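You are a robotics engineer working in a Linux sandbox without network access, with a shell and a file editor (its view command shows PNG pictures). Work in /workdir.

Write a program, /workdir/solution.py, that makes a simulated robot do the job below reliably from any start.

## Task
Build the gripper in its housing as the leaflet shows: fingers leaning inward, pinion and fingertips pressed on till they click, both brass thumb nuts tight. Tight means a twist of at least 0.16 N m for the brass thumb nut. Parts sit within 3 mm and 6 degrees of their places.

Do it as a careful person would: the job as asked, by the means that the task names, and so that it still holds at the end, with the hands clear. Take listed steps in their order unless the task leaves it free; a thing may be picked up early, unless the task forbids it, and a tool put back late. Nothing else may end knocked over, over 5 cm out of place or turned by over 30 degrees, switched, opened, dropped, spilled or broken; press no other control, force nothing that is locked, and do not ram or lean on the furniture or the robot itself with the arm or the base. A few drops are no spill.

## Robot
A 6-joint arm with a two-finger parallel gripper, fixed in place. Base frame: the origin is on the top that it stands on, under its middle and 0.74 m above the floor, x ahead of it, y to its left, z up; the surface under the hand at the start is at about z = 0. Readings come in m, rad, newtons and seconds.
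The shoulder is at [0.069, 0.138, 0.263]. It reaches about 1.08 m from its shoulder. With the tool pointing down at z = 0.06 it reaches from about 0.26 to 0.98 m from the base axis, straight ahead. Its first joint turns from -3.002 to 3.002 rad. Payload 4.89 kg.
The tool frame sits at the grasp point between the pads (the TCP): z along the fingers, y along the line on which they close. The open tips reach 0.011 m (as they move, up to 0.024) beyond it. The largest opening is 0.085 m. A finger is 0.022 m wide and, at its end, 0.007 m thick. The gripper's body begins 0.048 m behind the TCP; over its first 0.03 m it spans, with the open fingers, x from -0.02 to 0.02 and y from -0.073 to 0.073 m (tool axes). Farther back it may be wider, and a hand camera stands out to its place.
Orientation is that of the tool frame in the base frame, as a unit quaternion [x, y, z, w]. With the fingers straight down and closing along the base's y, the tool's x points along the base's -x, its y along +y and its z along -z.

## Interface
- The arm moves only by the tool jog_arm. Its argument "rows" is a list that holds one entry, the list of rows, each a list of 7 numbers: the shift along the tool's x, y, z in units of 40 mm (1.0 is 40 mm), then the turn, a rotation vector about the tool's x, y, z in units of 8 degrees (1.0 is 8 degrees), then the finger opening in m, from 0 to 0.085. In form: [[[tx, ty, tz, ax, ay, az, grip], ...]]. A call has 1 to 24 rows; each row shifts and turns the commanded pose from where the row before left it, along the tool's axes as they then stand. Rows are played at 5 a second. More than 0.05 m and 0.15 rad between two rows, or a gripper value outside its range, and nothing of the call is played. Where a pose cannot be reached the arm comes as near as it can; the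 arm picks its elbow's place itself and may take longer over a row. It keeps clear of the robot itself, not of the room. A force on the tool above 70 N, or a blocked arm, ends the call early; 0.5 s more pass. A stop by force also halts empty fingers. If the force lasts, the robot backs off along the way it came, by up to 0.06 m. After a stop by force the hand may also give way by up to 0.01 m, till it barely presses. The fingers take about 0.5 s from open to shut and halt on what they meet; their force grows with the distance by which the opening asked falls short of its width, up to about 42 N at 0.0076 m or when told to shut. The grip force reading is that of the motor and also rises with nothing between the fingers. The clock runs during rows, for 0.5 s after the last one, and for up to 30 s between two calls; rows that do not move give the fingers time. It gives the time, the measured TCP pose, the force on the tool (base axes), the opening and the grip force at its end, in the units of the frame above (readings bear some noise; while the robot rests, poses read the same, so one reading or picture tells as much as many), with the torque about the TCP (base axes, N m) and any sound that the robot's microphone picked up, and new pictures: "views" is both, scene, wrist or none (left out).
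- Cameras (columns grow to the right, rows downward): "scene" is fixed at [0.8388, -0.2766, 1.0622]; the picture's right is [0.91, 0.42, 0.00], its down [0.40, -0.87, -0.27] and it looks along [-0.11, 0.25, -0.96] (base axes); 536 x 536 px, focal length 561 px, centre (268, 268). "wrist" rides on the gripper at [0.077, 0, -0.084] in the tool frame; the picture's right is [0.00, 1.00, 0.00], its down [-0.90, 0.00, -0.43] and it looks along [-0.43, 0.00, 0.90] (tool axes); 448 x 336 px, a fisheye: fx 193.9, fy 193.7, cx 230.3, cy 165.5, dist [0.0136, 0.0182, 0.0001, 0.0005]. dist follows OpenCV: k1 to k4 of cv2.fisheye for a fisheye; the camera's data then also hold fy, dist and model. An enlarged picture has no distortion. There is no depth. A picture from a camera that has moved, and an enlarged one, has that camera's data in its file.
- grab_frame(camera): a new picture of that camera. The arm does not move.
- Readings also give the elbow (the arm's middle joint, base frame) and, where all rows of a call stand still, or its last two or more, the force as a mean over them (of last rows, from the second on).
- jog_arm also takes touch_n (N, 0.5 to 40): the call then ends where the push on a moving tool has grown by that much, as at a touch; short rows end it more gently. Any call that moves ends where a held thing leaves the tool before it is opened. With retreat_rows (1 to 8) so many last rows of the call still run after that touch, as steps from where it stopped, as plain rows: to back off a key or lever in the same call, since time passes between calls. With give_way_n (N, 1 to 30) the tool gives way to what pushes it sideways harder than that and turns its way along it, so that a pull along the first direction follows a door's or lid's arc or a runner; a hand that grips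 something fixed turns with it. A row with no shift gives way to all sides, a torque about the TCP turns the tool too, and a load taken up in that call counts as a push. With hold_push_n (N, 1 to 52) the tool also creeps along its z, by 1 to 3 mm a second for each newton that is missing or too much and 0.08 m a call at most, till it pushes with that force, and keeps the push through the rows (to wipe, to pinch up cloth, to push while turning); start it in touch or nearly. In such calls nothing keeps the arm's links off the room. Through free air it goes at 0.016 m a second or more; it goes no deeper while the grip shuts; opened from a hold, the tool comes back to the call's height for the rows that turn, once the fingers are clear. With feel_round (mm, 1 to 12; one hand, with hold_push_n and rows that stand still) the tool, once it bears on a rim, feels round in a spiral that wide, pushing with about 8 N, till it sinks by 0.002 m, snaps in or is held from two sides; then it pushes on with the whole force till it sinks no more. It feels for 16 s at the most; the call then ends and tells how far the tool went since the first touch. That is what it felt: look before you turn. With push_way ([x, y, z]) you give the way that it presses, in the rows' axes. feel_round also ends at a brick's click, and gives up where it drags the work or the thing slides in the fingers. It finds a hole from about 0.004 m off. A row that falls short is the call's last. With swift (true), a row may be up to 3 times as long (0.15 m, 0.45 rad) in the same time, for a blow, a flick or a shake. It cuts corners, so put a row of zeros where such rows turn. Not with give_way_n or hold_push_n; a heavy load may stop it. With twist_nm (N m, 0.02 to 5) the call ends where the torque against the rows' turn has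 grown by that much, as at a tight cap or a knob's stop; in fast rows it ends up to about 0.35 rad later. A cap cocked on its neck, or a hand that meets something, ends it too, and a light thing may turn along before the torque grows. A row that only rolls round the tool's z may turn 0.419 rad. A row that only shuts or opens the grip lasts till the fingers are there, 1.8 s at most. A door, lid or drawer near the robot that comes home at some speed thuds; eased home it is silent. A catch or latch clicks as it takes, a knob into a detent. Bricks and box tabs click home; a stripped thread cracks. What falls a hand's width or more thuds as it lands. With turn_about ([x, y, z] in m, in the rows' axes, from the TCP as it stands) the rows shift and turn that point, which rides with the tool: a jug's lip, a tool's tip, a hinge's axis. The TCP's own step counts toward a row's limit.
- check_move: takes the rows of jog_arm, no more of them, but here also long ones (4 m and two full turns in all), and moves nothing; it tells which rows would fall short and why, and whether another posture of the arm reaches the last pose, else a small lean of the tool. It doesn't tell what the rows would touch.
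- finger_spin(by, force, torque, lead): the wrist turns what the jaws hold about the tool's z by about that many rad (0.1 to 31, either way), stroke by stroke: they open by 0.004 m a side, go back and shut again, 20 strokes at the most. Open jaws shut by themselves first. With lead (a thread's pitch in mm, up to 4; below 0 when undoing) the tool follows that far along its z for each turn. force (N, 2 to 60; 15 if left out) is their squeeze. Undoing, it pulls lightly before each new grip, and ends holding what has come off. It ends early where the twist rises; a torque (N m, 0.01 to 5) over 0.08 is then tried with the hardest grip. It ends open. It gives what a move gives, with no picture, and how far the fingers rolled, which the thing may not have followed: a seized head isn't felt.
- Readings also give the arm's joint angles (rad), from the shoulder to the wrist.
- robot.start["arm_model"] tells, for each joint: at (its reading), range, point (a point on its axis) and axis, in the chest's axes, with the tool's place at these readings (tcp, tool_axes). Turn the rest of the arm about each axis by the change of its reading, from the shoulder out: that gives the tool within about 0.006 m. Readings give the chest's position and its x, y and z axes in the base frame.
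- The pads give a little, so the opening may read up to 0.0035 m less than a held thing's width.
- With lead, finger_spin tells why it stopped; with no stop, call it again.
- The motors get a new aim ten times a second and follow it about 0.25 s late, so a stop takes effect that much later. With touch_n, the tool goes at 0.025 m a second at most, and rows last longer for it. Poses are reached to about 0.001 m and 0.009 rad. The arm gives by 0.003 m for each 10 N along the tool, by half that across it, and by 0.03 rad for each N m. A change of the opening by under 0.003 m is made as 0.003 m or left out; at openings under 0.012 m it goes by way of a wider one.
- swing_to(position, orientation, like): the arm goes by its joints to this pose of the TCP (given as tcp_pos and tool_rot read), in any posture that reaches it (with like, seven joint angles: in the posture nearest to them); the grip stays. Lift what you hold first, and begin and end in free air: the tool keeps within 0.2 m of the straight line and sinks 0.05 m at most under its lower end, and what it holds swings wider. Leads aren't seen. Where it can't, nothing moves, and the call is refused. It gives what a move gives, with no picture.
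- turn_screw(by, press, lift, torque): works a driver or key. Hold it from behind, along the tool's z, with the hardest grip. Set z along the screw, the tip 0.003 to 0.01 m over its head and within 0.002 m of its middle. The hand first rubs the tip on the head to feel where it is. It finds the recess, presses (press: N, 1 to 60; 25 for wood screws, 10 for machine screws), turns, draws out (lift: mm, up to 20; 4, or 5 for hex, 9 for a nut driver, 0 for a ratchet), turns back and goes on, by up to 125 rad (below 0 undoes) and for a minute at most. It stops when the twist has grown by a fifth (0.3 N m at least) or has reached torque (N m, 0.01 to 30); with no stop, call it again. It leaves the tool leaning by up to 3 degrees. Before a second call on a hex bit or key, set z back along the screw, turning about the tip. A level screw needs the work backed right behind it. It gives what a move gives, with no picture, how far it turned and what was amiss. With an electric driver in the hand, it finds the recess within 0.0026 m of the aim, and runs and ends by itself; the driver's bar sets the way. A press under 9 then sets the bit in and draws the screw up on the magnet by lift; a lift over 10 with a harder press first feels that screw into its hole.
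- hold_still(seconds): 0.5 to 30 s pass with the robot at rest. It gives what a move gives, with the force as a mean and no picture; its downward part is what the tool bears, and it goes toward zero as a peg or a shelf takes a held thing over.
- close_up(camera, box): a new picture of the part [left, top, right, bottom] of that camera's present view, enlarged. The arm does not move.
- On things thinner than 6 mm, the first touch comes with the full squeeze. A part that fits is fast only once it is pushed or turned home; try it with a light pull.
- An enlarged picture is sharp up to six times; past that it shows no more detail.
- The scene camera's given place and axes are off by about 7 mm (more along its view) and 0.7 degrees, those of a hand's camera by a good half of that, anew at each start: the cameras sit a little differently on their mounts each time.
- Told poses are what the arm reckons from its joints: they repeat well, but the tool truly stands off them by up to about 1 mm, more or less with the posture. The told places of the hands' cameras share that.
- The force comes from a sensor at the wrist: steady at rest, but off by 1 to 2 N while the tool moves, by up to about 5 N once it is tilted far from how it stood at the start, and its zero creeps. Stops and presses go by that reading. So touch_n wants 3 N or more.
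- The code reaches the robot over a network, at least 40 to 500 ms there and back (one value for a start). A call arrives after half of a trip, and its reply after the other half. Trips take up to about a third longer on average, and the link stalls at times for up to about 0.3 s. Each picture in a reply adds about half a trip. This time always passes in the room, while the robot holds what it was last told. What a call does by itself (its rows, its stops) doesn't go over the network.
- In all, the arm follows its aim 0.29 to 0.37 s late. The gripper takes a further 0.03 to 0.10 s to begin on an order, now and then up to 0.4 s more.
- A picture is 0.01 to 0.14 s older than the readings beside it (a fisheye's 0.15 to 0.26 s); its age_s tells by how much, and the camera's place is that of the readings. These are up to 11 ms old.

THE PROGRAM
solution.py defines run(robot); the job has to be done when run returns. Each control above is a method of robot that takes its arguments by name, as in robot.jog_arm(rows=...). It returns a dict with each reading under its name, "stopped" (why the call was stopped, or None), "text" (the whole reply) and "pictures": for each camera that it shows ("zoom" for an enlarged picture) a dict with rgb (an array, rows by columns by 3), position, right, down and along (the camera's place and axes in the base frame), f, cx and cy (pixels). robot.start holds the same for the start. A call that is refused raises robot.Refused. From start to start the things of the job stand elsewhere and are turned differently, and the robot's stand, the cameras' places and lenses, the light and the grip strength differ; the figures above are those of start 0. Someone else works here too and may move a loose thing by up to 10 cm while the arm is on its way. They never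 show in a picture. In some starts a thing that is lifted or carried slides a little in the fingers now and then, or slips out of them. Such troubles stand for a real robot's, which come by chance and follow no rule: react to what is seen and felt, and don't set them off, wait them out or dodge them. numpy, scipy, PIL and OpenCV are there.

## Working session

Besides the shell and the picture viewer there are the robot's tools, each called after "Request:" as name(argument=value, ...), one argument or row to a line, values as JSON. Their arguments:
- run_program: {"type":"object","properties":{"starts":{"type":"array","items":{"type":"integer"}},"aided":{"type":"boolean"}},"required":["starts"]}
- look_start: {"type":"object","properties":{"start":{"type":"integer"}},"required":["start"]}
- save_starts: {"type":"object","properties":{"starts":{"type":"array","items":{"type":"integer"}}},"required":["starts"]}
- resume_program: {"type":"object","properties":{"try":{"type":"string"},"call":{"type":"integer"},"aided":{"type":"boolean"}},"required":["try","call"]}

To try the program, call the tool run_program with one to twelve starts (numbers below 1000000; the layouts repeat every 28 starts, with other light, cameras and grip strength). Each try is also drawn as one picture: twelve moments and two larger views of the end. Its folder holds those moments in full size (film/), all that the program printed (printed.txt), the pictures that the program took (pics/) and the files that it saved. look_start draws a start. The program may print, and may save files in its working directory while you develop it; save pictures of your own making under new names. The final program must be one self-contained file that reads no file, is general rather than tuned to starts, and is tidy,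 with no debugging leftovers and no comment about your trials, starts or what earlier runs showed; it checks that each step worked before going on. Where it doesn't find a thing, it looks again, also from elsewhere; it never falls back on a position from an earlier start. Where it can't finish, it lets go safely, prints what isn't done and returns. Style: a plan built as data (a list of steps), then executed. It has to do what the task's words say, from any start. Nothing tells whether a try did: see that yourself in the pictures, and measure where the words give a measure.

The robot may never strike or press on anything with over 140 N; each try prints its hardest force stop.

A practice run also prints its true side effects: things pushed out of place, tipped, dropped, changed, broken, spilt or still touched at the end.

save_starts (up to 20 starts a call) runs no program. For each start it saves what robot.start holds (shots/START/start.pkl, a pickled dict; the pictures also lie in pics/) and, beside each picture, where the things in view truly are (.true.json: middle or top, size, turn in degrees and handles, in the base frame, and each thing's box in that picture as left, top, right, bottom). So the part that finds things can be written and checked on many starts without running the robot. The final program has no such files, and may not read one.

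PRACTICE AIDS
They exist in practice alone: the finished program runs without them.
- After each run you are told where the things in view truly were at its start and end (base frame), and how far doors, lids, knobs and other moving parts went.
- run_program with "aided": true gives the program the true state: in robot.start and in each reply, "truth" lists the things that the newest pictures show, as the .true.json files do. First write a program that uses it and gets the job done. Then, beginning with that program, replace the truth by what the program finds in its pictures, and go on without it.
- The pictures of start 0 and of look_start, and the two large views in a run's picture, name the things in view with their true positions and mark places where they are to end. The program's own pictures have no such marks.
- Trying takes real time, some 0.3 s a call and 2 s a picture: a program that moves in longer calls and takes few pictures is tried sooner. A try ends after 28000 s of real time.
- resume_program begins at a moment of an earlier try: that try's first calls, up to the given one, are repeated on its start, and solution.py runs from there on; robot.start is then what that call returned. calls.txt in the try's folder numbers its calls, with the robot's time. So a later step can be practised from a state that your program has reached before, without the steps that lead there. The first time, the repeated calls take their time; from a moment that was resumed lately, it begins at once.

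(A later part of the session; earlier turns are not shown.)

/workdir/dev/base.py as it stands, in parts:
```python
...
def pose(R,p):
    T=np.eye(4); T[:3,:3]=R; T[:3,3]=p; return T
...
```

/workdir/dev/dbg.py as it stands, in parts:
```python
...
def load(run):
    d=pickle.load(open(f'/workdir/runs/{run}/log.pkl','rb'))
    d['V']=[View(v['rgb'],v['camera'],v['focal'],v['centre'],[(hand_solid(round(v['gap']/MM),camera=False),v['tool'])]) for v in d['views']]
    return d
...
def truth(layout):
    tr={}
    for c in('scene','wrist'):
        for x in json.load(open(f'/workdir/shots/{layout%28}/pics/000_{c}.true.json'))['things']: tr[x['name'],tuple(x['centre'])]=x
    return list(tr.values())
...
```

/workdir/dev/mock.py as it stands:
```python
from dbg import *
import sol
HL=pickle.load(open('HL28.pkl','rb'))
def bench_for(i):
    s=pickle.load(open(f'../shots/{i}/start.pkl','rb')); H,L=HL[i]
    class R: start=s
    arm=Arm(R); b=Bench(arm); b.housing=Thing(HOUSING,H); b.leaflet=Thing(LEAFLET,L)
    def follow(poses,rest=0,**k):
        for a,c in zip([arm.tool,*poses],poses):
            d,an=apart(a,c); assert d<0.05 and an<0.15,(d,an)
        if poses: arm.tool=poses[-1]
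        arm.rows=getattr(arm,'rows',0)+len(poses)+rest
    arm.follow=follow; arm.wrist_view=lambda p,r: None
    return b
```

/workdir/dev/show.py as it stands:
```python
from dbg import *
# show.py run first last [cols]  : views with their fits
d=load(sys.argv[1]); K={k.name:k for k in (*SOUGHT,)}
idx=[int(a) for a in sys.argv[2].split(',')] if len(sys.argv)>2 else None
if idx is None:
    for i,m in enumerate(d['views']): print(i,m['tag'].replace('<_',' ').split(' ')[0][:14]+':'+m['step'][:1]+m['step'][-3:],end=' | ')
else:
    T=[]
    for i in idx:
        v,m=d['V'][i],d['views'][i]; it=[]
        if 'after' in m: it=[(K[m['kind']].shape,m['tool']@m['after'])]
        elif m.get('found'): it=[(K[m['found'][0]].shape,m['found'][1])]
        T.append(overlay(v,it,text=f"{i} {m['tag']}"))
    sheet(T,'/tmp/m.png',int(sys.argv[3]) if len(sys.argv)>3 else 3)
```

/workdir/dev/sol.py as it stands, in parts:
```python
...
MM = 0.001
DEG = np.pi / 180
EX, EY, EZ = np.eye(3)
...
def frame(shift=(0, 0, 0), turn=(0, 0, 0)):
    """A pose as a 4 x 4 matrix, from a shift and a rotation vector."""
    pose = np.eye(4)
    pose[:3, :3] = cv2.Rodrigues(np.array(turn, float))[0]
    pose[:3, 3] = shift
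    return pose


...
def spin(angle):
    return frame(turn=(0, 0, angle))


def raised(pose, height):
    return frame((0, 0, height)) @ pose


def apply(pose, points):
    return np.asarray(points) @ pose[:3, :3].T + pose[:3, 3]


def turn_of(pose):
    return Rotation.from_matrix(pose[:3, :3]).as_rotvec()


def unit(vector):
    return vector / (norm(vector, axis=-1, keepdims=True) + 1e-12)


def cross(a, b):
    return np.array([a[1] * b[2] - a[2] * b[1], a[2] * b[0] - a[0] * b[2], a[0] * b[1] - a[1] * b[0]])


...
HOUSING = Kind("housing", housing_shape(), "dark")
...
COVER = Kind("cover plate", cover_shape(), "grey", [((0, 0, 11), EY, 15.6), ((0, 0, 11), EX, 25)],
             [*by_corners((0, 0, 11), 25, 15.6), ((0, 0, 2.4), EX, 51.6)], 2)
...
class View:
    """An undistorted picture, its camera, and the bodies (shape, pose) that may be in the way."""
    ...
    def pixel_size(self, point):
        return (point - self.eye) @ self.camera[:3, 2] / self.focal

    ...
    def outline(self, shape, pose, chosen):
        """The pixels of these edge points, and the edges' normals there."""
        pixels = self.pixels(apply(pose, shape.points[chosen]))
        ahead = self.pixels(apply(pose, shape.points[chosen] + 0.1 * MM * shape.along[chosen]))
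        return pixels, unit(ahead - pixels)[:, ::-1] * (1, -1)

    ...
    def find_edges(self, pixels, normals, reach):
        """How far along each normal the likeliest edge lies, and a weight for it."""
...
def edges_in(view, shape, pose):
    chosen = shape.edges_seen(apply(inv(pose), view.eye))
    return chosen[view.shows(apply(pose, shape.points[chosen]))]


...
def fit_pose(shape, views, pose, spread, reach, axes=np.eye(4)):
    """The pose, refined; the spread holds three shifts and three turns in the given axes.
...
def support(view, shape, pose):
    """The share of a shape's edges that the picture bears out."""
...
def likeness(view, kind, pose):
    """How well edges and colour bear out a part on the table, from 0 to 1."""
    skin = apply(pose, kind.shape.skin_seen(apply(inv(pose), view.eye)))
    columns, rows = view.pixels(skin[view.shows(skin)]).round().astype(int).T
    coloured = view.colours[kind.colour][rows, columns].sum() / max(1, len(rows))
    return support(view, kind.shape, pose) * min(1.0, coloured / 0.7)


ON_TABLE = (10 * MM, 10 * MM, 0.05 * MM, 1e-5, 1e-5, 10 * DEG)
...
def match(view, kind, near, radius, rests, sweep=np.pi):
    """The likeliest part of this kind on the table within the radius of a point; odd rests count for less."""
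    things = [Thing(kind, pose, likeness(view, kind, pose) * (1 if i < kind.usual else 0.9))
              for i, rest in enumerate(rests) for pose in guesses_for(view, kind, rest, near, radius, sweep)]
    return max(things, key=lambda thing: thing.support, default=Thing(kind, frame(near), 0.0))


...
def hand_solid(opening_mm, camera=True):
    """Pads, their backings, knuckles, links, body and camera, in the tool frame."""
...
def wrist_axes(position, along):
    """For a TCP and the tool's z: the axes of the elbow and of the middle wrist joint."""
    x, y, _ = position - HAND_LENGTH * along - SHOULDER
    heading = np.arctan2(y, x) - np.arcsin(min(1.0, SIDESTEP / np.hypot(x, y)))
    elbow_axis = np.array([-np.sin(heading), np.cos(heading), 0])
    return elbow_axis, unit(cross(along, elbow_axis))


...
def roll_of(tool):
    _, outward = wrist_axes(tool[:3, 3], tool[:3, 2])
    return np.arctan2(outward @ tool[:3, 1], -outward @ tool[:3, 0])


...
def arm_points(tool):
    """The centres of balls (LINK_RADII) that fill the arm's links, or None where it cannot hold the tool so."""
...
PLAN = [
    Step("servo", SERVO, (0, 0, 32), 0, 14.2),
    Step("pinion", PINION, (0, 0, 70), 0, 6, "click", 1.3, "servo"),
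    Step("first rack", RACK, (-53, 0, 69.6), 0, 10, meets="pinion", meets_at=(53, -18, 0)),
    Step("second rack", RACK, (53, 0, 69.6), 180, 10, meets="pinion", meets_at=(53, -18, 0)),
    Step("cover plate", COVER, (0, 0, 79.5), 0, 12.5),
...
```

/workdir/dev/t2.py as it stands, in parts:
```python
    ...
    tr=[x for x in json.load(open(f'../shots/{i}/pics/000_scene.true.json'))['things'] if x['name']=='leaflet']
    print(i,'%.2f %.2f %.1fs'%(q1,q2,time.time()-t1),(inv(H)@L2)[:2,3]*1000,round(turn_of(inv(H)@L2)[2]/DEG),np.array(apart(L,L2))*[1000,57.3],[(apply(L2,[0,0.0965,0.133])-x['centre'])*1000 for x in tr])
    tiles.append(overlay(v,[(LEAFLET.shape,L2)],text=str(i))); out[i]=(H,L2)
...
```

```bash
cd /workdir; cat runs/023_start21/full.txt | cut -c1-230; cat runs/023_start21/printed.txt | head
```

```text
loose: inger 0.80 (121 765); servo 0.75 (54 710); ertip 0.78 (181 608); b nut 0.67 (154 657); rack 0.75 (343 647); plate 0.78 (224 530); inger 0.80 (128 560); inion 0.66 (29 557); inger 0.35 (300 259); rack 0.81 (338 377); plate 0
== servo call 46 t 0 cpu 1
   inspect servo q 0.74 -> 0.67 [ 54. 711.  23.] up 1.00 pic 1
   took w40 tilt 0 [ 0.1  -0.04  0.26 -0.    0.01  0.04] q 0.80 gap 40.0 pic 3
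   lined [-0.08  0.02 17.72  0.18  0.07  0.16] seen [ 0.63 -0.11 -1.09] pic 7
   #62 jog_arm {'touch_n': 5} | stopped in row 8: the force on the tool changed by as much as was asked | {} z 79.5 F [0.6, 0.6, 0.7] gap 40.0
   entered [-1.01 -0.39  0.21 -0.25 -0.2  -0.35]
   measured [-0.   -0.36  0.55 -0.25 -0.2  -0.4 ] q 0.83 pic 11
The servo is in.
== pinion call 69 t 172.0 cpu 6
   inspect pinion q 0.92 -> 0.89 [ 29. 557.   5.] up 1.00 pic 13
   took w39 tilt 0 [-0.28 -0.14  0.38  0.   -0.01 -0.11] q 0.86 gap 39.1 pic 15
   lined [-0.18 -0.08  9.39 -0.17 -0.21 -0.23] seen [ 0.47 -0.24 -0.96] pic 19
   #86 jog_arm {'touch_n': 5} | stopped in row 5: the force on the tool changed by as much as was asked | {} z 95.7 F [0.8, 0.7, 1.5] gap 39.1
   entered [-1.07 -0.24  1.09 -0.13 -0.08 -0.22]
   #87 jog_arm {'hold_push_n': 10} | None | {'mean force': [-0.38, -1.41, 8.57]} z 95.4 F [-0.7, -2.1, 11.0] gap 39.1
   #88 jog_arm {'hold_push_n': 14} | None | {'mean force': [0.22, -1.59, 12.73]} z 95.3 F [0.4, -1.5, 13.1] gap 39.1
   #89 jog_arm {'hold_push_n': 18} | None | {'mean force': [-0.77, -2.37, 16.59]} z 95.2 F [0.1, -2.5, 17.3] gap 39.1
   #90 jog_arm {'hold_push_n': 22} | None | {'mean force': [-0.59, -4.34, 19.88], 'heard': 'snap'} z 94.2 F [-0.5, -3.6, 20.0] gap 39.1
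   #91 jog_arm {'hold_push_n': 2} | None | {'mean force': [0.29, -0.28, 6.15]} z 94.4 F [0.3, 0.2, 1.5] gap 39.1
   pressed True [-0.57 -0.19 -0.21]
   measured [-0.11  0.16  0.25 -0.01 -0.08 -0.03] q 0.88 pic 23
The pinion is in.
== first rack call 98 t 229.1 cpu 10
   inspect rack q 0.77 -> 0.77 [338. 377.  17.] up 1.00 pic 25
   took w12 tilt 0 [ 0.21 -0.13 -0.02  0.   -0.    0.04] q 0.84 gap 12.0 pic 27
   lined [ 0.01 -0.03 12.94 -0.08  0.09 -0.11] seen [ 0.01 -0.77 -0.79] pic 31
   #116 jog_arm {'touch_n': 5} | stopped in row 6: the force on the tool changed by as much as was asked | {} z 106.6 F [0.7, 0.6, 1.0] gap 12.0
   entered [-1.09  0.24 -0.11 -0.18  0.15 -0.16]
   measured [-0.49  0.49 -0.01 -0.18  0.15 -0.4 ] q 0.94 pic 35
The first rack is in.
== second rack call 123 t 285.1 cpu 16
   inspect rack q 0.75 -> 0.74 [344. 647.  17.] up 1.00 pic 37
   took w12 tilt 0 [ 0.31  0.01 -0.33 -0.   -0.    0.17] q 0.75 gap 12.0 pic 39
   lined [ 0.03 -0.21 13.45 -0.22 -0.23 -0.21] seen [-0.85 -0.08 -0.92] pic 44
   #141 jog_arm {'touch_n': 5} | stopped in row 6: the force on the tool changed by as much as was asked | {} z 106.4 F [0.8, 0.7, 1.4] gap 12.0
   entered [ 0.64  0.05  0.29  0.19  0.08 -0.09]
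   measured [-0.08 -0.25  0.06  0.2   0.07 -0.12] q 0.83 pic 48
The second rack is in.
== cover plate call 148 t 331.9 cpu 20
   inspect cover plate q 0.83 -> None pic 50
   inspect cover plate q 0.85 -> 0.53 [224. 530.   9.] up 1.00 pic 56
   took w16 tilt 0 [-0.28 -0.12  0.56 -0.   -0.    0.17] q 0.81 gap 16.1 pic 58
   lined [-0.06  0.13 15.39 -0.09  0.03 -0.01] seen [-0.63 -0.3  -0.49] pic 64
   #180 jog_arm {'touch_n': 5} | stopped in row 7: the force on the tool changed by as much as was asked | {} z 112.7 F [0.7, 0.1, 1.1] gap 16.1
   entered [ 1.09  0.52 -0.18 -0.06 -0.05  0.05]
   measured [-0.16 -0.09  0.19 -0.08 -0.03 -0.29] q 0.82 pic 68
The cover plate is in.
== first thumb nut call 187 t 415.0 cpu 36
   inspect thumb nut q 0.76 -> 0.77 [155. 658.   7.] up 1.00 pic 70
   took w22 tilt 15 [ 0.13 -0.2   0.89 -0.    0.    0.  ] q 0.77 gap 20.8 pic 72
   #200 jog_arm {'touch_n': 3} | stopped in row 7: the force on the tool changed by as much as was asked | {} z 28.1 F [0.5, 0.5, 0.4] gap 20.8
   inspect thumb nut q 0.76 -> 0.76 [ 80. 661.   7.] up 1.00 pic 75
   took w22 tilt 0 [ 0.07 -0.25  0.56 -0.    0.   -0.  ] q 0.75 gap 20.8 pic 77
   lined [ 0.05  0.13 10.84  0.04 -0.15 -0.21] seen [ 0.8   0.04 -0.53] pic 81
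   #218 jog_arm {'touch_n': 5} | stopped in row 4: the force on the tool changed by as much as was asked | {} z 117.8 F [0.7, 0.9, 0.2] gap 20.8
   entered [-0.87 -0.01  6.25 -0.02 -0.   -0.25]
   #219 finger_spin {'by': 31, 'force': 20, 'torque': 0.25, 'lead': 1.0} | None | {'mean force': [-0.27, 0.0, -0.35], 'fingers rolled': 18.5, 'strokes': 7} z 114.7 F [-0.2, 0.0, -0.4] gap 31.9
   #220 finger_spin {'by': np.float64(27.372363155275213), 'force': 20, 'torque': 0.25, 'lead': 1.0} | None | {'mean force': [-0.04, -0.08, -0.37], 'fingers rolled': 15.708, 'strokes': 6} z 112.8 F [0.1, -0.2, -0.5] gap 31.9
   #221 finger_spin {'by': np.float64(15.437937998044783), 'force': 20, 'torque': 0.25, 'lead': 1.0} | the twist at the wrist rose to the torque asked for | {'mean force': [0.04, 0.08, 0.15], 'fingers rolled': 4.136, 'strokes': 4}
   screwed True 0.9
   measured [-0.15  0.1  -0.91 -0.   -0.   -0.07] q 0.70 pic 85
The first thumb nut is in.
== second thumb nut call 228 t 656.5 cpu 53
   inspect thumb nut q 0.77 -> 0.73 [-16. 460.   7.] up 1.00 pic 87
   took w22 tilt 0 [ 0.72 -0.27  0.09 -0.    0.   -0.  ] q 0.77 gap 22.1 pic 89
   lined [ 0.52  0.1  10.9  -0.07  0.22  0.  ] seen [ 0.12 -0.83 -0.69] pic 95
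   #248 jog_arm {'touch_n': 5} | stopped in row 4: the force on the tool changed by as much as was asked | {} z 117.8 F [0.1, -0.2, 0.8] gap 22.1
   #249 jog_arm {'hold_push_n': 12, 'feel_round': 2} | stopped in row 3: it sank and bears again, or is held from two sides | {'mean force': [-0.2, -0.61, 7.92], 'the tool went since the first touch': [0.0005, 0.0013, -0.001]} z 1
   entered [-0.2   1.26  5.86 -0.44 -0.43  0.06]
   #250 finger_spin {'by': 31, 'force': 20, 'torque': 0.25, 'lead': 1.0} | None | {'mean force': [0.28, 0.36, 0.19], 'fingers rolled': 18.326, 'strokes': 7} z 112.5 F [0.3, 0.3, 0.1] gap 31.6
   #251 finger_spin {'by': np.float64(18.56060238163976), 'force': 20, 'torque': 0.25, 'lead': 1.0} | None | {'mean force': [-0.06, 0.12, 0.28], 'fingers rolled': 15.708, 'strokes': 6} z 109.4 F [-0.2, 0.4, 0.6] gap 31.6
   #252 finger_spin {'by': 2, 'force': 20, 'torque': 0.2, 'lead': 1.0} | None | {'mean force': [0.25, 0.37, 0.34], 'fingers rolled': 2.007, 'strokes': 2} z 109.4 F [0.3, 0.4, 0.5] gap 31.9
   screwed False -1.3
   measured [ 0.22  0.27  0.72  0.    0.   -0.36] q 0.80 pic 99
   #263 finger_spin {'by': np.float64(12.044753317139103), 'force': 20, 'torque': 0.25, 'lead': 1.0} | the twist at the wrist rose to the torque asked for | {'mean force': [0.2, 0.73, 0.25], 'fingers rolled': 1.955, 'strokes': 3} 
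   screwed True 0.5
   measured [ 0.26  0.23  0.2   0.    0.   -0.4 ] q 0.82 pic 103
The second thumb nut is in.
== first finger call 269 t 892.9 cpu 60
   inspect finger q 0.80 -> 0.91 [121. 765.  33.] up 1.00 pic 105
   took w19 tilt 0 [-0.38 -0.31  0.3   0.   -0.   -0.04] q 0.55 gap 19.2 pic 107
   lined [ 0.15 -0.25 27.35 -0.15 -0.14  0.1 ] seen [-0.12  0.08 -0.28] pic 112
   #287 jog_arm {'touch_n': 5} | stopped in row 11: the force on the tool changed by as much as was asked | {} z 140.6 F [0.5, 0.3, 0.7] gap 18.7
   entered [-0.55 -0.36  0.4   0.22  0.1   0.05]
   measured [-0.08  0.77 -0.26  0.22  0.12 -0.71] q 0.62 pic 116
The first finger is in.
== second finger call 294 t 939.8 cpu 64
   inspect finger q 0.61 -> 0.73 [128. 560.  33.] up 1.00 pic 118
   took w19 tilt 0 [ 0.74 -0.17 -0.04 -0.    0.01 -0.02] q 0.67 gap 19.2 pic 120
   lined [ 0.19  0.16 27.7   0.01  0.1   0.33] seen [-0.37 -0.45  0.02] pic 125
   #314 jog_arm {'touch_n': 5} | stopped in row 11: the force on the tool changed by as much as was asked | {} z 139.9 F [-0.2, 0.2, 1.7] gap 19.2
   entered [ 1.08  0.66 -0.13 -0.06  0.07 -0.12]
   measured [ 0.92 -0.08 -0.49 -0.05  0.09 -0.66] q 0.83 pic 129
The second finger is in.
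== first fingertip call 321 t 994.0 cpu 68
   inspect fingertip q 0.52 -> 0.84 [181. 608.   9.] up -0.00 pic 131
   #327 jog_arm {'touch_n': 8} | stopped in row 1: the force on the tool changed by as much as was asked | {} z 73.6 F [-1.3, -0.4, 0.4] gap 30.0
Trouble: the hand met something on its way to the fingertip.
   inspect fingertip q 0.43 -> 0.80 [181. 609.   9.] up -0.00 pic 134
   #336 jog_arm {'touch_n': 8} | stopped in row 1: the force on the tool changed by as much as was asked | {} z 73.4 F [-0.9, -0.3, 0.4] gap 30.0
Trouble: the hand met something on its way to the fingertip.
   #339 jog_arm {'touch_n': 15} | stopped in row 1: the force on the tool changed by as much as was asked | {} z 89.1 F [-1.8, -1.3, 6.3] gap 30.0
   inspect fingertip q 0.51 -> 0.80 [181. 608.   9.] up -0.00 pic 137
   #343 jog_arm {} | stopped in row 15: the force on the tool passed its limit at 70 N (the readings are from after the stop) | {'mean force': [-0.99, -9.15, 10.47], 'stops so far': '1, the hardest at 70 N'} z 90.4 F [-1.0, -0.8, 
Trouble: the arm stopped on its way: stopped in row 15: the force on the tool passed its limit at 70 N (the readings are from after the stop); the commanded pose is now the measured one.
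   inspect fingertip q 0.56 -> 0.83 [181. 609.   9.] up -0.00 pic 139
   #352 jog_arm {'touch_n': 8} | stopped in row 1: the force on the tool changed by as much as was asked | {'stops so far': '1, the hardest at 70 N'} z 77.0 F [-1.5, -4.4, -2.0] gap 30.0
Trouble: the hand met something on its way to the fingertip.
   inspect fingertip q 0.45 -> 0.85 [181. 609.   9.] up -0.00 pic 142
   #361 jog_arm {'touch_n': 8} | stopped in row 1: the force on the tool changed by as much as was asked | {'stops so far': '1, the hardest at 70 N'} z 85.9 F [-1.6, 0.2, 0.1] gap 30.0
Trouble: the hand met something on its way to the fingertip.
   inspect fingertip q 0.57 -> 0.81 [181. 608.   9.] up -0.00 pic 145
   #370 jog_arm {'touch_n': 8} | stopped in row 2: the force on the tool changed by as much as was asked | {'stops so far': '1, the hardest at 70 N'} z 47.2 F [-1.1, -0.6, -0.1] gap 30.0
Trouble: the hand met something on its way to the fingertip.
Not done: first fingertip, second fingertip
Trouble: the hand met something on its way to the fingertip.
Trouble: the hand met something on its way to the fingertip.
Trouble: the arm stopped on its way: stopped in row 15: the force on the tool passed its limit at 70 N (the readings are from after the stop); the commanded pose is now the measured one.
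Trouble: the hand met something on its way to the fingertip.
Trouble: the hand met something on its way to the fingertip.
Trouble: the hand met something on its way to the fingertip.
Not done: first fingertip, second fingertip
 done 9
```

View /workdir/runs/023_start21/film.png

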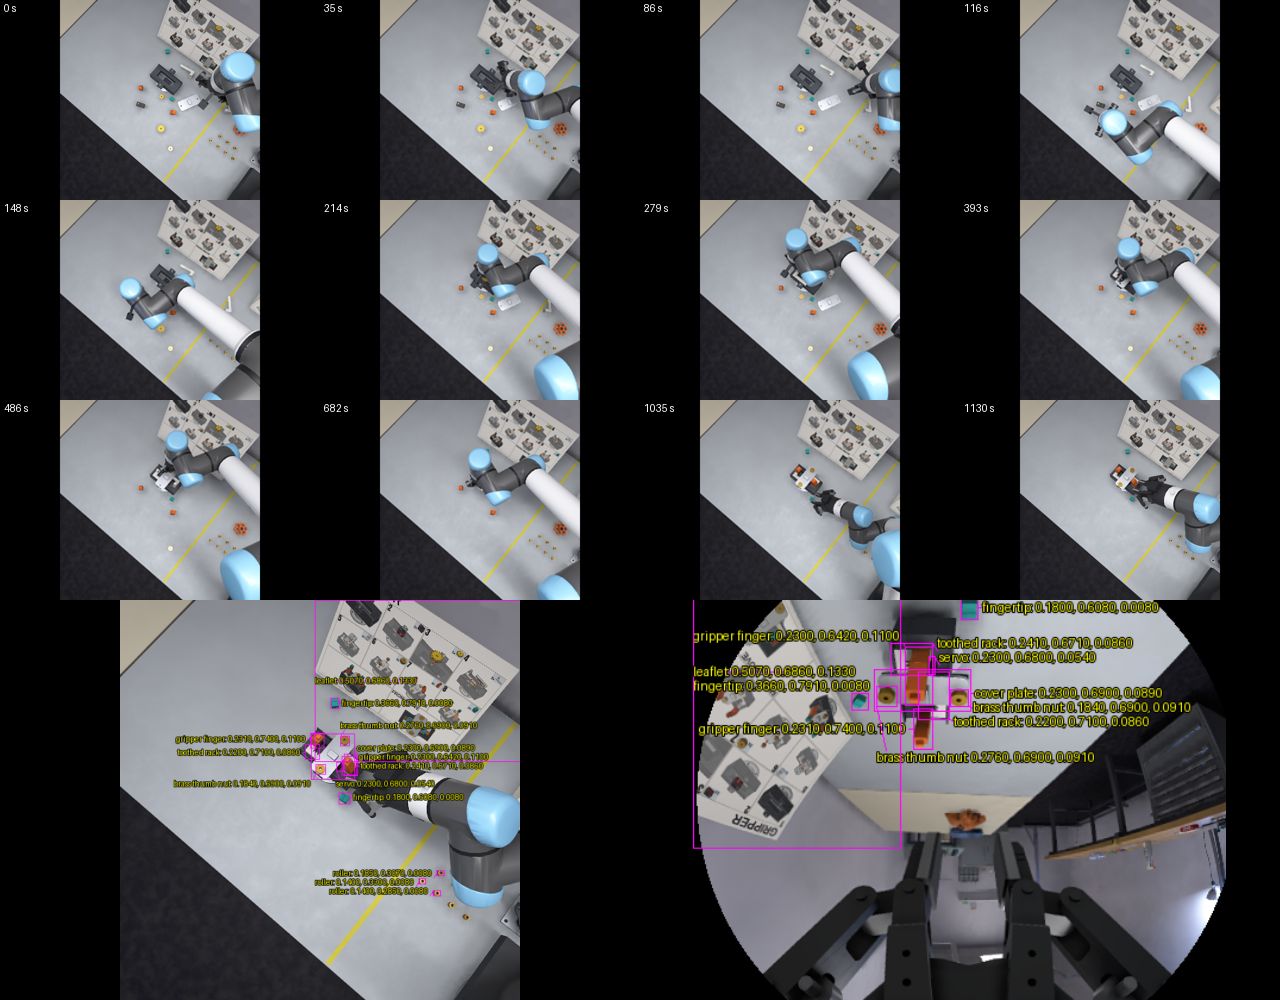

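```bash
cd /workdir && ls runs/023_start21 | head; sed -n 318,345p runs/023_start21/calls.txt; python3 - <<'E'
import pickle,sys,numpy as np
sys.path.insert(0,'dev')
from sol import *
np.set_printoptions(precision=3,suppress=True,linewidth=170)
d=pickle.load(open('runs/023_start21/log.pkl','rb'))
for i,v in enumerate(d['views']):
    if i>=128: print(i,v['n'],v['tag'],v['tool'][:3,3],v['tool'][:3,2],'roll %.2f'%roll_of(v['tool']), arm_points(v['tool']) is not None, 'along.elbow %.2f'%(wrist_axes(v['tool'][:3,3],v['tool'][:3,2])[0]@v['tool'][:3,2]))
E
```

```text
calls.txt
film
film.png
full.txt
log.pkl
pics
printed.txt
solution.py
318 990.7 s close_up
319 994.0 s jog_arm
320 994.5 s close_up
321 995.3 s close_up
322 999.8 s jog_arm
323 1000.2 s close_up
324 1001.0 s close_up
325 1009.5 s jog_arm
326 1009.9 s close_up
327 1011.8 s jog_arm
328 1013.2 s jog_arm
329 1014.9 s jog_arm
330 1018.1 s jog_arm
331 1022.6 s jog_arm
332 1023.0 s close_up
333 1024.3 s close_up
334 1032.2 s jog_arm
335 1032.7 s close_up
336 1034.6 s jog_arm
337 1036.1 s jog_arm
338 1037.8 s jog_arm
339 1039.8 s jog_arm
340 1044.5 s jog_arm
341 1044.9 s close_up
342 1045.7 s close_up
343 1053.1 s jog_arm
344 1054.7 s jog_arm
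345 1056.4 s jog_arm
128 320 housing_view<measure [0.216 0.685 0.194] [-0.003  0.007 -1.   ] roll -0.70 True along.elbow 0.01
129 321 measure< [0.216 0.685 0.194] [-0.003  0.007 -1.   ] roll -0.70 True along.elbow 0.01
130 323 look<inspect [0.143 0.626 0.125] [-0.002  0.007 -1.   ] roll -1.40 True along.elbow 0.00
131 324 inspect< [0.143 0.626 0.125] [-0.002  0.007 -1.   ] roll -1.40 True along.elbow 0.00
132 326 take< [0.184 0.588 0.076] [-0.072  0.707 -0.704] roll -0.57 True along.elbow 0.48
133 332 look<inspect [0.143 0.627 0.125] [ 0.003  0.    -1.   ] roll -1.40 True along.elbow -0.00
134 333 inspect< [0.143 0.627 0.125] [ 0.003  0.    -1.   ] roll -1.40 True along.elbow -0.00
135 335 take< [0.184 0.588 0.076] [-0.074  0.702 -0.708] roll -0.58 True along.elbow 0.48
136 341 look<inspect [0.142 0.627 0.122] [-0.001 -0.002 -1.   ] roll -1.40 True along.elbow 0.00
137 342 inspect< [0.142 0.627 0.122] [-0.001 -0.002 -1.   ] roll -1.40 True along.elbow 0.00
138 348 look<inspect [0.143 0.627 0.124] [-0.002  0.002 -1.   ] roll -1.40 True along.elbow 0.00
139 349 inspect< [0.143 0.627 0.124] [-0.002  0.002 -1.   ] roll -1.40 True along.elbow 0.00
140 351 take< [0.185 0.588 0.079] [-0.071  0.711 -0.7  ] roll -0.58 True along.elbow 0.48
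141 357 look<inspect [0.142 0.629 0.127] [-0.005 -0.004 -1.   ] roll -1.40 True along.elbow 0.00
142 358 inspect< [0.142 0.629 0.126] [-0.005 -0.004 -1.   ] roll -1.40 True along.elbow 0.00
143 360 take< [0.186 0.59  0.088] [-0.065  0.72  -0.691] roll -0.58 True along.elbow 0.48
144 366 look<inspect [0.142 0.626 0.126] [-0.001  0.007 -1.   ] roll -1.40 True along.elbow 0.00
145 367 inspect< [0.142 0.626 0.126] [-0.001  0.007 -1.   ] roll -1.40 True along.elbow 0.00
146 369 take< [0.184 0.588 0.077] [-0.076  0.707 -0.703] roll -0.58 True along.elbow 0.48
```

```bash
cd /workdir && ls runs/023_start21/film; ls runs/023_start21/pics | tail -5; python3 dev/show.py 023_start21 131,132,135,140,143,146 3; python3 - <<'E'
import pickle,sys,numpy as np
sys.path.insert(0,'dev')
from sol import *
np.set_printoptions(precision=3,suppress=True,linewidth=170)
d=pickle.load(open('runs/023_start21/log.pkl','rb'))
t=d['views'][132]['tool']; print(t); print(arm_points(t)[-6:]);print(arm_points(t)[:6])
h=hand_solid(30)
for p in h.pieces: 
    w=apply(t,p); print(w.min(0),w.max(0))
E
```

```text
00_0s.png
01_35s.png
02_86s.png
03_116s.png
04_148s.png
05_214s.png
06_279s.png
07_393s.png
08_486s.png
09_682s.png
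10_1035s.png
11_1130s.png
416_zoom.png
417_zoom.json
417_zoom.png
419_zoom.json
419_zoom.png
[[ 0.069 -0.995 -0.072  0.184]
 [-0.7   -0.1    0.707  0.588]
 [-0.711  0.002 -0.704  0.076]
 [ 0.     0.     0.     1.   ]]
[[0.105 0.326 0.575]
 [0.232 0.232 0.575]
 [0.262 0.273 0.186]
 [0.154 0.352 0.186]
 [0.201 0.417 0.246]
 [0.197 0.459 0.204]]
[[-0.067  0.094  0.263]
 [ 0.105  0.326  0.575]
 [ 0.232  0.232  0.575]
 [ 0.262  0.273  0.186]
 [ 0.154  0.352  0.186]
 [ 0.201  0.417  0.246]]
[0.15  0.43  0.109] [0.237 0.558 0.229]
[0.148 0.509 0.096] [0.229 0.57  0.15 ]
[0.171 0.521 0.159] [0.206 0.569 0.204]
[0.178 0.429 0.066] [0.215 0.502 0.137]
[0.16  0.568 0.053] [0.171 0.609 0.093]
[0.155 0.569 0.058] [0.164 0.603 0.092]
[0.117 0.522 0.076] [0.173 0.586 0.135]
[0.156 0.529 0.073] [0.19  0.588 0.132]
[0.117 0.505 0.112] [0.192 0.551 0.151]
[0.197 0.572 0.053] [0.207 0.613 0.093]
[0.204 0.574 0.058] [0.213 0.608 0.092]
[0.199 0.531 0.076] [0.261 0.592 0.135]
[0.187 0.532 0.073] [0.214 0.593 0.132]
[0.188 0.512 0.112] [0.262 0.558 0.151]
```

View /tmp/m.png

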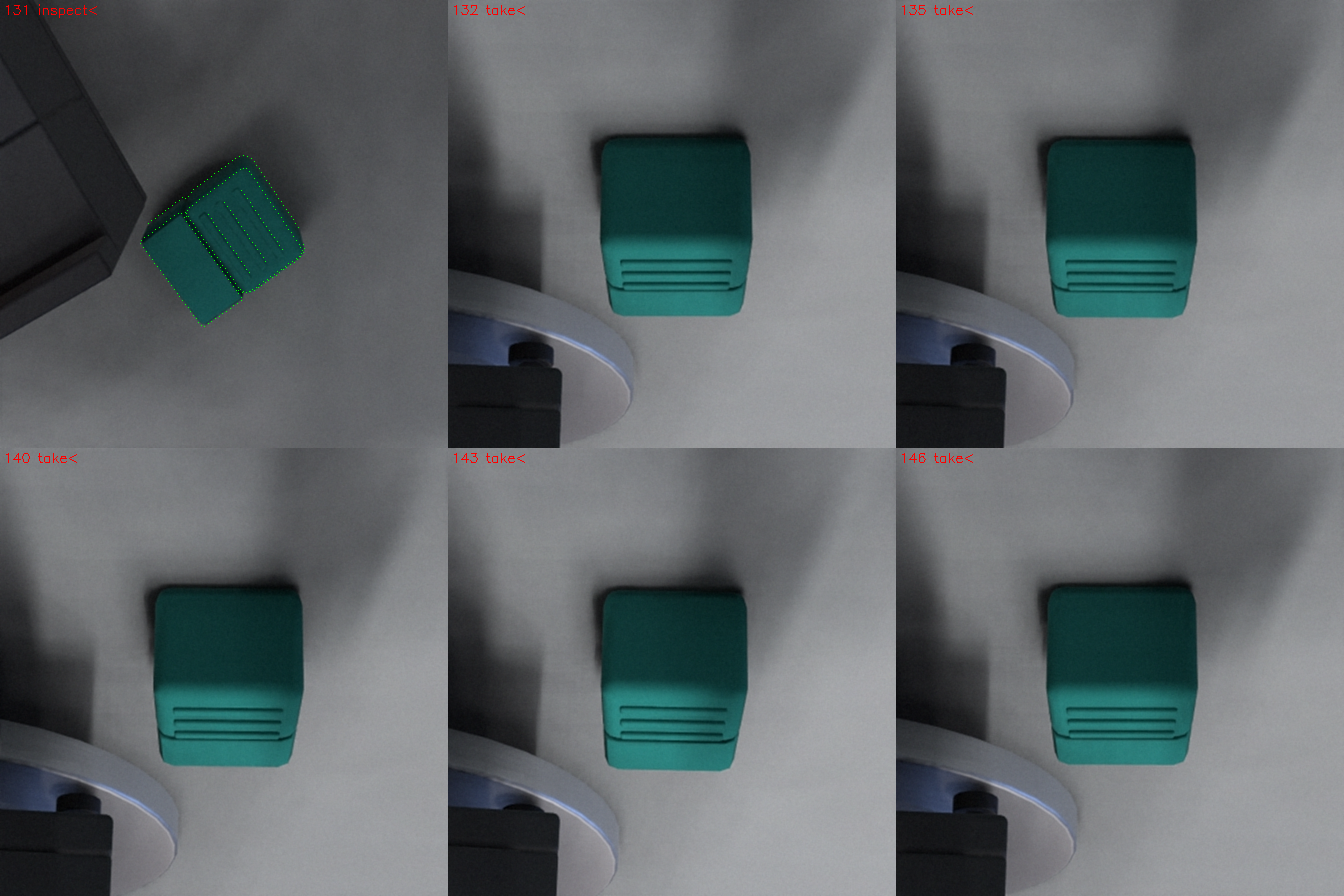

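```bash
cd /workdir && python3 dev/show.py 023_start21 49,50,56,107,116,85 3; cat dev/show.py dev/dbg.py dev/t8.py
```

```text
from dbg import *
# show.py run first last [cols]  : views with their fits
d=load(sys.argv[1]); K={k.name:k for k in (*SOUGHT,)}
idx=[int(a) for a in sys.argv[2].split(',')] if len(sys.argv)>2 else None
if idx is None:
    for i,m in enumerate(d['views']): print(i,m['tag'].replace('<_',' ').split(' ')[0][:14]+':'+m['step'][:1]+m['step'][-3:],end=' | ')
else:
    T=[]
    for i in idx:
        v,m=d['V'][i],d['views'][i]; it=[]
        if 'after' in m: it=[(K[m['kind']].shape,m['tool']@m['after'])]
        elif m.get('found'): it=[(K[m['found'][0]].shape,m['found'][1])]
        T.append(overlay(v,it,text=f"{i} {m['tag']}"))
    sheet(T,'/tmp/m.png',int(sys.argv[3]) if len(sys.argv)>3 else 3)
import pickle, numpy as np, cv2, json, time, sys
from PIL import Image
from sol import *
np.set_printoptions(precision=2,suppress=True,linewidth=170)
def overlay(view,items,scale=1,text=''):
    im=cv2.resize(view.rgb,None,fx=scale,fy=scale,interpolation=cv2.INTER_CUBIC).copy()
    for sh,pose in items:
        for u in view.pixels(apply(pose,sh.points[edges_in(view,sh,pose)])):
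            x,y=np.round((u+.5)*scale-.5).astype(int); im[y:y+1,x:x+1]=(0,255,0)
    cv2.putText(im,text,(3,14),0,0.45,(255,0,0),1)
    return im
def sheet(tiles,out,cols,size=None):
    size=size or tiles[0].shape[0]
    tiles=[cv2.resize(t,(size,size),interpolation=cv2.INTER_AREA) if t.shape[:2]!=(size,size) else t for t in tiles]
    while len(tiles)%cols: tiles.append(tiles[0]*0)
    Image.fromarray(np.vstack([np.hstack(tiles[i:i+cols]) for i in range(0,len(tiles),cols)])).save(out)
def load(run):
    d=pickle.load(open(f'/workdir/runs/{run}/log.pkl','rb'))
    d['V']=[View(v['rgb'],v['camera'],v['focal'],v['centre'],[(hand_solid(round(v['gap']/MM),camera=False),v['tool'])]) for v in d['views']]
    return d
def resid(view,shape,pose):
    ch=edges_in(view,shape,pose); px,n=view.outline(shape,pose,ch); m,w=view.find_edges(px,n,2.5); return np.median(abs(m[w>0.3]))*view.pixel_size(apply(pose,shape.middle))*1000
KINDS=(SERVO,PINION,RACK,COVER,NUT,FINGER,TIP)
def truth(layout):
    tr={}
    for c in('scene','wrist'):
        for x in json.load(open(f'/workdir/shots/{layout%28}/pics/000_{c}.true.json'))['things']: tr[x['name'],tuple(x['centre'])]=x
    return list(tr.values())
NAME={'servo':SERVO,'toothed rack':RACK,'gripper finger':FINGER,'cover plate':COVER,'pinion':PINION,'fingertip':TIP,'brass thumb nut':NUT,'roller':ROLLER}
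def true_thing(x,off=0):
    k=NAME[x['name']]; rest=k.rests[1 if x['tilt']>45 else 0]
    p=spin((x['yaw']+off)*DEG)@rest; m=apply(p,k.shape.middle)
    return Thing(k,frame((x['centre'][0]-m[0],x['centre'][1]-m[1],x['foot_top_z'][0]))@p)
from mock import *
SEATS=[(SERVO,(0,0,32),0),(PINION,(0,0,70),0),(RACK,(-53,0,69.8),0),(RACK,(53,0,69.8),180),(COVER,(0,0,79.5),0),(NUT,(0,45.9,84.3),0),(NUT,(0,-45.9,84.3),0),
(FINGER,(-53,0,78),0),(FINGER,(53,0,78),180),(TIP,(-43,0,133.9),0),(TIP,(43,0,133.9),0)]
off=int(sys.argv[1])
for i in [int(a) for a in sys.argv[2:]] or range(28):
    b=bench_for(i); H=b.housing.pose; t=time.time()
    b.loose=[true_thing(x,off if x['name']=='fingertip' else 0) for x in truth(i) if x['name'] in NAME and x['name']!='roller']
    for th in b.loose: th.pose[2,3]+=H[2,3]
    out=[]
    for n,(kind,at,yaw) in enumerate(SEATS):
        seat=H@frame(np.array(at)*MM,yaw*DEG*EZ)
        c=[x for x in b.loose if x.kind is kind]
        if not c: out.append(kind.name[-3:]+'?'); continue
        th=c[0]; room=b.room(th); s=kind.name[-3:]
        for k in range(4):
            g=direct_grip(th,seat,room)
            if g: s+='(%d,%d)'%(g.width*1000,(g.wide-g.width)*1000+.1); break
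            try: g,p=relay(th,seat,room,H)
            except Trouble as e: s+='FAIL'; break
            s+='>%d/%d'%(round(tilt_of(g.tool_for(th.pose))/DEG),round(tilt_of(g.tool_for(p))/DEG)); th.pose=p
        b.loose.remove(th); b.fitted[n]=Thing(kind,seat); out.append(s)
    print(i,' '.join(out),'%.0fs'%(time.time()-t),flush=True)
```

View /tmp/m.png

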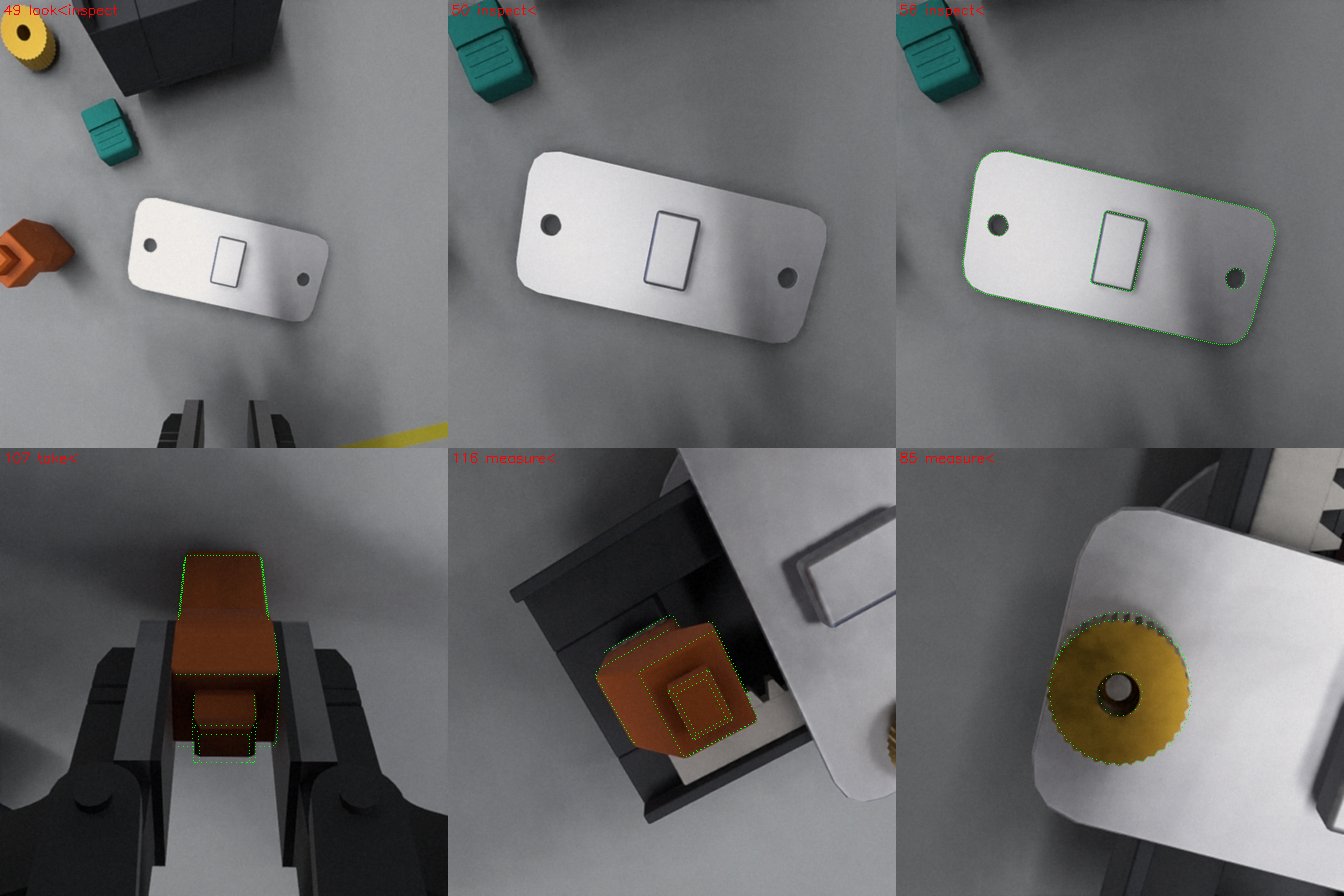

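```bash
cd /workdir/dev && cat > t12.py <<'E'
from dbg import *
d=load('023_start21')
for i in (50,56):
    v=d['V'][i]; p=d['views'][56]['found'][1]
    for sp in (ON_TABLE,(.01,.01,.002,1e-5,1e-5,.1),(.01,.01,.002,.01,.01,.1)):
        q=fit_pose(COVER.shape,[v],p,sp,2*MM)
        ch=edges_in(v,COVER.shape,q); px,n=v.outline(COVER.shape,q,ch); m,w=v.find_edges(px,n,2.5)
        print(i,(q[:3,3]*1000),turn_of(q)/DEG,'%.2f %.2f'%(support(v,COVER.shape,q),likeness(v,COVER,q)),'px %.2f'%(v.pixel_size(q[:3,3])*1000),np.percentile(abs(m),[25,50,75,90]))
    t=match(v,COVER,np.r_[p[:2,3],d['H'][2,3]],0.004+0.2*COVER.shape.radius,COVER.rests); print(t.support,t.pose[:3,3]*1000,t.pose[2,2])
for x in truth(21)[:12]: print(x['name'],x.get('size'),x['centre'],x['foot_top_z'])
E
timeout 100 python3 t12.py
```

```text
50 [223.82 530.13   0.62] [-0.   -0.   62.93] 0.50 0.50 px 0.39 [0.34 0.8  1.04 1.19]
50 [223.92 530.24  -0.72] [-0.   -0.   62.96] 0.86 0.86 px 0.39 [0.17 0.23 0.36 1.18]
50 [223.9  530.25  -0.72] [-0.14 -0.04 62.96] 0.85 0.85 px 0.39 [0.16 0.22 0.37 1.25]
0.49245283018867925 [223.82 530.13   0.63] 1.0
56 [224.16 530.14   0.62] [-0.   -0.   62.94] 0.54 0.54 px 0.39 [0.37 0.78 0.94 1.09]
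56 [224.21 530.23  -0.59] [-0.   -0.   62.96] 0.86 0.86 px 0.39 [0.18 0.24 0.36 1.18]
56 [224.2  530.24  -0.58] [-0.14 -0.04 62.96] 0.86 0.86 px 0.39 [0.16 0.23 0.36 1.25]
0.5264150943396226 [224.16 530.14   0.63] 1.0
servo [0.04, 0.02, 0.044] [0.054, 0.711, 0.022] [0.0, 0.044]
toothed rack [0.083, 0.041, 0.032] [0.337, 0.377, 0.016] [0.0, 0.032]
gripper finger [0.028, 0.019, 0.064] [0.12, 0.766, 0.032] [0.0, 0.064]
toothed rack [0.083, 0.041, 0.032] [0.343, 0.647, 0.016] [0.0, 0.032]
gripper finger [0.028, 0.019, 0.064] [0.127, 0.56, 0.032] [0.0, 0.064]
cover plate [0.052, 0.114, 0.017] [0.224, 0.53, 0.009] [0.0, 0.017]
pinion [0.039, 0.04, 0.009] [0.029, 0.557, 0.005] [0.0, 0.009]
fingertip [0.016, 0.019, 0.023] [0.18, 0.608, 0.008] [0.0, 0.016]
fingertip [0.016, 0.019, 0.023] [0.366, 0.791, 0.008] [0.0, 0.016]
brass thumb nut [0.022, 0.022, 0.013] [-0.017, 0.459, 0.007] [0.0, 0.013]
brass thumb nut [0.022, 0.022, 0.013] [0.155, 0.658, 0.007] [0.0, 0.013]
roller [0.013, 0.013, 0.016] [0.14, 0.33, 0.008] [0.0, 0.016]
```

```bash
cd /workdir/dev && cat > t13.py <<'E'
from dbg import *
import glob,os,collections
for r in sorted(glob.glob('../runs/*/log.pkl')):
    d=pickle.load(open(r,'rb'))
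    try: print(r[8:-8],len(d['views']),[k for k in d if k not in('views','check')],dict(collections.Counter(v.get('tag','?').split('<')[0] for v in d['views'])), d['H'][:3,3]*1000)
    except Exception as e: print(r,e,d.keys())
E
timeout 100 python3 t13.py
```

```text
009_start23 0 ['H', 'L', 'E'] {} [ 701.69 -157.35    0.  ]
010_start23 0 ['H', 'L', 'E'] {} [ 701.69 -157.35    0.  ]
015_start23 12 ['H', 'L', 'E'] {'?': 12} [ 709.74 -169.87    0.4 ]
016_start0 13 ['H', 'L', 'E'] {'?': 13} [760.01 -20.16  -0.07]
016_start11 13 ['H', 'L', 'E'] {'?': 13} [ 594.81 -481.05    0.62]
016_start18 12 ['H', 'L', 'E'] {'?': 12} [ 735.71 -339.08   -0.72]
016_start2 13 ['H', 'L', 'E'] {'?': 13} [650.32 325.22  -0.51]
016_start23 13 ['H', 'L', 'E'] {'?': 13} [ 709.81 -169.68    0.14]
016_start26 13 ['H', 'L', 'E'] {'?': 13} [229.99 690.32  -0.89]
017_start8 25 ['H', 'L', 'E'] {'calibrate': 7, 'look': 7, 'inspect': 1, 'take': 1, 'see_held': 5, 'see_housing': 4} [709.75  31.14   0.86]
018_start8 59 ['H', 'L', 'E'] {'calibrate': 7, 'look': 20, 'inspect': 3, 'take': 3, 'see_held': 10, 'see_housing': 12, 'check_seated': 4} [709.75  31.23   0.91]
019_start8 77 ['H', 'L', 'E'] {'see_held': 22, 'see_housing': 28, 'check_seated': 10, 'look': 9, 'inspect': 4, 'take': 4} [709.75  31.23   0.91]
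021_start8 84 ['H', 'L', 'E'] {'look': 12, 'inspect': 8, 'take': 8, 'see_held': 26, 'see_housing': 22, 'check_seated': 8} [709.75  31.23   0.91]
022_start21 26 ['H', 'L', 'E'] {'calibrate': 7, 'look': 16, 'inspect': 1, 'take': 2} [230.58 690.33   0.64]
023_start21 147 ['H', 'L', 'E'] {'look': 21, 'inspect': 17, 'take': 25, 'see_held': 26, 'housing_view': 38, 'measure': 20} [230.58 690.33   0.64]
```

```bash
cd /workdir/dev && cat > t14.py <<'E'
from dbg import *
sh=HOUSING.shape
P=sh.points/MM
classes=[]; D=[]   # displacement basis per point
for ax,vals in ((0,(75.4,45.8,13.6)),(1,(34.6,31.6,16.4,56.5,10.2)),(2,(79.5,69.8,62.7,46.2,27,6,92))):
    for val in vals:
        m=(abs(abs(P[:,ax])-val)<0.01)&(abs(sh.along[:,ax])<0.01)
        d=np.zeros_like(P); d[m,ax]=np.sign(P[m,ax]); classes.append('xyz'[ax]+str(val)); D.append(d)
r=np.hypot(P[:,0],P[:,1]); m=(P[:,2]<6.1); d=np.zeros_like(P); d[m,:2]=P[m,:2]/r[m,None]; classes.append('r45'); D.append(d)
D=np.array(D)*MM
sets=[]
for runs in (['018_start8','019_start8','021_start8'],['022_start21','023_start21']):
    V=[]
    for run in runs:
        d=load(run); H=d['H']
        for v,m in zip(d['V'],d['views']):
            tag=m['tag'].split('<')[0]
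            if tag in('calibrate','see_housing','housing_view'):
                if tag!='calibrate': v=View(v.rgb,v.camera@inv(d['E']),v.focal,v.centre+.5,v.blockers)
                names=[s.name for s in PLAN]; st=m['step']
                if tag!='calibrate':
                    k=names.index(st) if st in names else 10
                    v.blockers+=[(s.kind.shape,raised(H@frame(np.multiply(s.at,MM),s.yaw*DEG*EZ),h)) for i,s in enumerate(PLAN[:k+1]) for h in ((0,) if i<k else (0,.015,.03))]
                v.w=1 if tag=='calibrate' else 0.15
                V.append(v)
    H=frame((*H[:2,3],0),turn_of(H)[2]*EZ)
    sets.append((V,H,d['E'])); print(len(V))
nS=len(sets); nP=len(classes); x=np.zeros(9*nS+nP+2)
spread=np.r_[np.tile([2,2,1,3,3,3,.5,.5,.5],nS),np.ones(nP),1,.5]
BEV=int(sys.argv[1])
if not BEV: spread[-2:]=1e-4
def proj(x,s,v,ch):
    V,H,E=sets[s]; a=x[9*s:9*s+9]
    pose=frame((a[0]*MM,a[1]*MM,0))@H@spin(a[2]*DEG); cam=v.camera@E@frame(a[3:6]*MM,a[6:9]*DEG)
    pts=sh.points[ch]+np.tensordot(x[9*nS:-2],D[:,ch],1)
    eye=apply(inv(pose),cam[:3,3]); ray=unit(eye-pts); l,r=sh.left[ch],sh.right[ch]
    n=unit(np.cross(ray,sh.along[ch])); n*=np.sign(((l+r)*n).sum(1))[:,None]
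    sil=((ray*l).sum(1)>0)!=((ray*r).sum(1)>0); rad=x[-2]*MM*(sh.sharp[ch]*1.)[:,None]
    pts=pts-rad*(l+r)+rad*np.where(sil[:,None],n,unit(l+r))
    pts=pts+sil[:,None]*n*x[-1]*norm(eye-pts,axis=1)[:,None]/v.focal
    loc=apply(inv(cam)@pose,pts); return v.centre+v.focal*loc[:,:2]/loc[:,2:],pose,cam
for it,reach in enumerate((1.5,1.2,1,.8,.7,.6)):
    J=[];M=[];W=[]
    for s,(V,H,E) in enumerate(sets):
        for v in V:
            _,pose,cam=proj(x,s,v,np.arange(5)); w=copy(v); w.camera=cam; w.eye=cam[:3,3]
            ch=edges_in(w,sh,pose)
            if len(ch)<20: continue
            _,n=w.outline(sh,pose,ch); px=proj(x,s,v,ch)[0]
            m,wt=w.find_edges(px,n,max(2,reach*MM/w.pixel_size(pose[:3,3]+.07*EZ)))
            j=np.zeros((len(ch),len(x)))
            for k in [*range(9*s,9*s+9),*range(9*nS,len(x))]:
                e=np.zeros(len(x)); e[k]=.01; j[:,k]=((proj(x+e,s,v,ch)[0]-px)*n).sum(1)/.01
            J.append(j);M.append(m);W.append(wt*v.w*.2)
    J,M,W=map(np.concatenate,(J,M,W)); c=np.zeros(len(x))
    for _ in range(8):
        T=J.T*W/(1+((J@c-M)/(1.2 if it<2 else .6))**2)**2; A=T@J+np.diag(1/spread**2); c=np.linalg.solve(A,T@M-x/spread**2)
    x+=c; print(it,'med %.3f'%np.median(abs(J@c-M)[W>0.02]))
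for s in range(nS): print((sets[s][1][:2,3]/MM+x[9*s:9*s+2]),x[9*s+2:9*s+9], np.r_[(sets[s][2]@frame(x[9*s+3:9*s+6]*MM))[:3,3]/MM])
print(' '.join('%s->%.2f'%(c,float(c[1:])+v) for c,v in zip(classes,x[9*nS:])),'bevel,px',x[-2:])
E
(timeout 500 python3 t14.py 0; timeout 500 python3 t14.py 1)
```

```text
69
45
0 med 0.359
1 med 0.329
2 med 0.325
3 med 0.316
4 med 0.316
5 med 0.316
[709.86  31.01] [ 0.23 -0.52 -0.01 -1.55 -0.09  0.16 -0.2 ] [-1.08  1.9  -0.87]
[230.48 690.23] [ 0.34  0.24  0.61 -1.74  0.03  0.03 -0.36] [-0.71 -5.44  2.13]
x75.4->75.89 x45.8->46.14 x13.6->13.82 y34.6->34.95 y31.6->31.81 y16.4->16.61 y56.5->56.86 y10.2->10.34 z79.5->80.33 z69.8->70.54 z62.7->63.29 z46.2->46.99 z27->27.59 z6->6.01 z92->92.95 r45->45.31 bevel,px [0. 0.]
69
45
0 med 0.352
1 med 0.322
2 med 0.316
3 med 0.308
4 med 0.307
5 med 0.307
[709.87  31.  ] [ 0.23 -0.53 -0.01 -1.55 -0.09  0.16 -0.2 ] [-1.09  1.9  -0.87]
[230.47 690.23] [ 0.34  0.24  0.7  -1.71  0.05  0.03 -0.36] [-0.71 -5.35  2.16]
x75.4->75.88 x45.8->46.08 x13.6->13.80 y34.6->34.93 y31.6->31.77 y16.4->16.58 y56.5->56.84 y10.2->10.32 z79.5->80.38 z69.8->70.58 z62.7->63.28 z46.2->46.87 z27->27.64 z6->5.99 z92->93.01 r45->45.29 bevel,px [0.21 0.1 ]
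```

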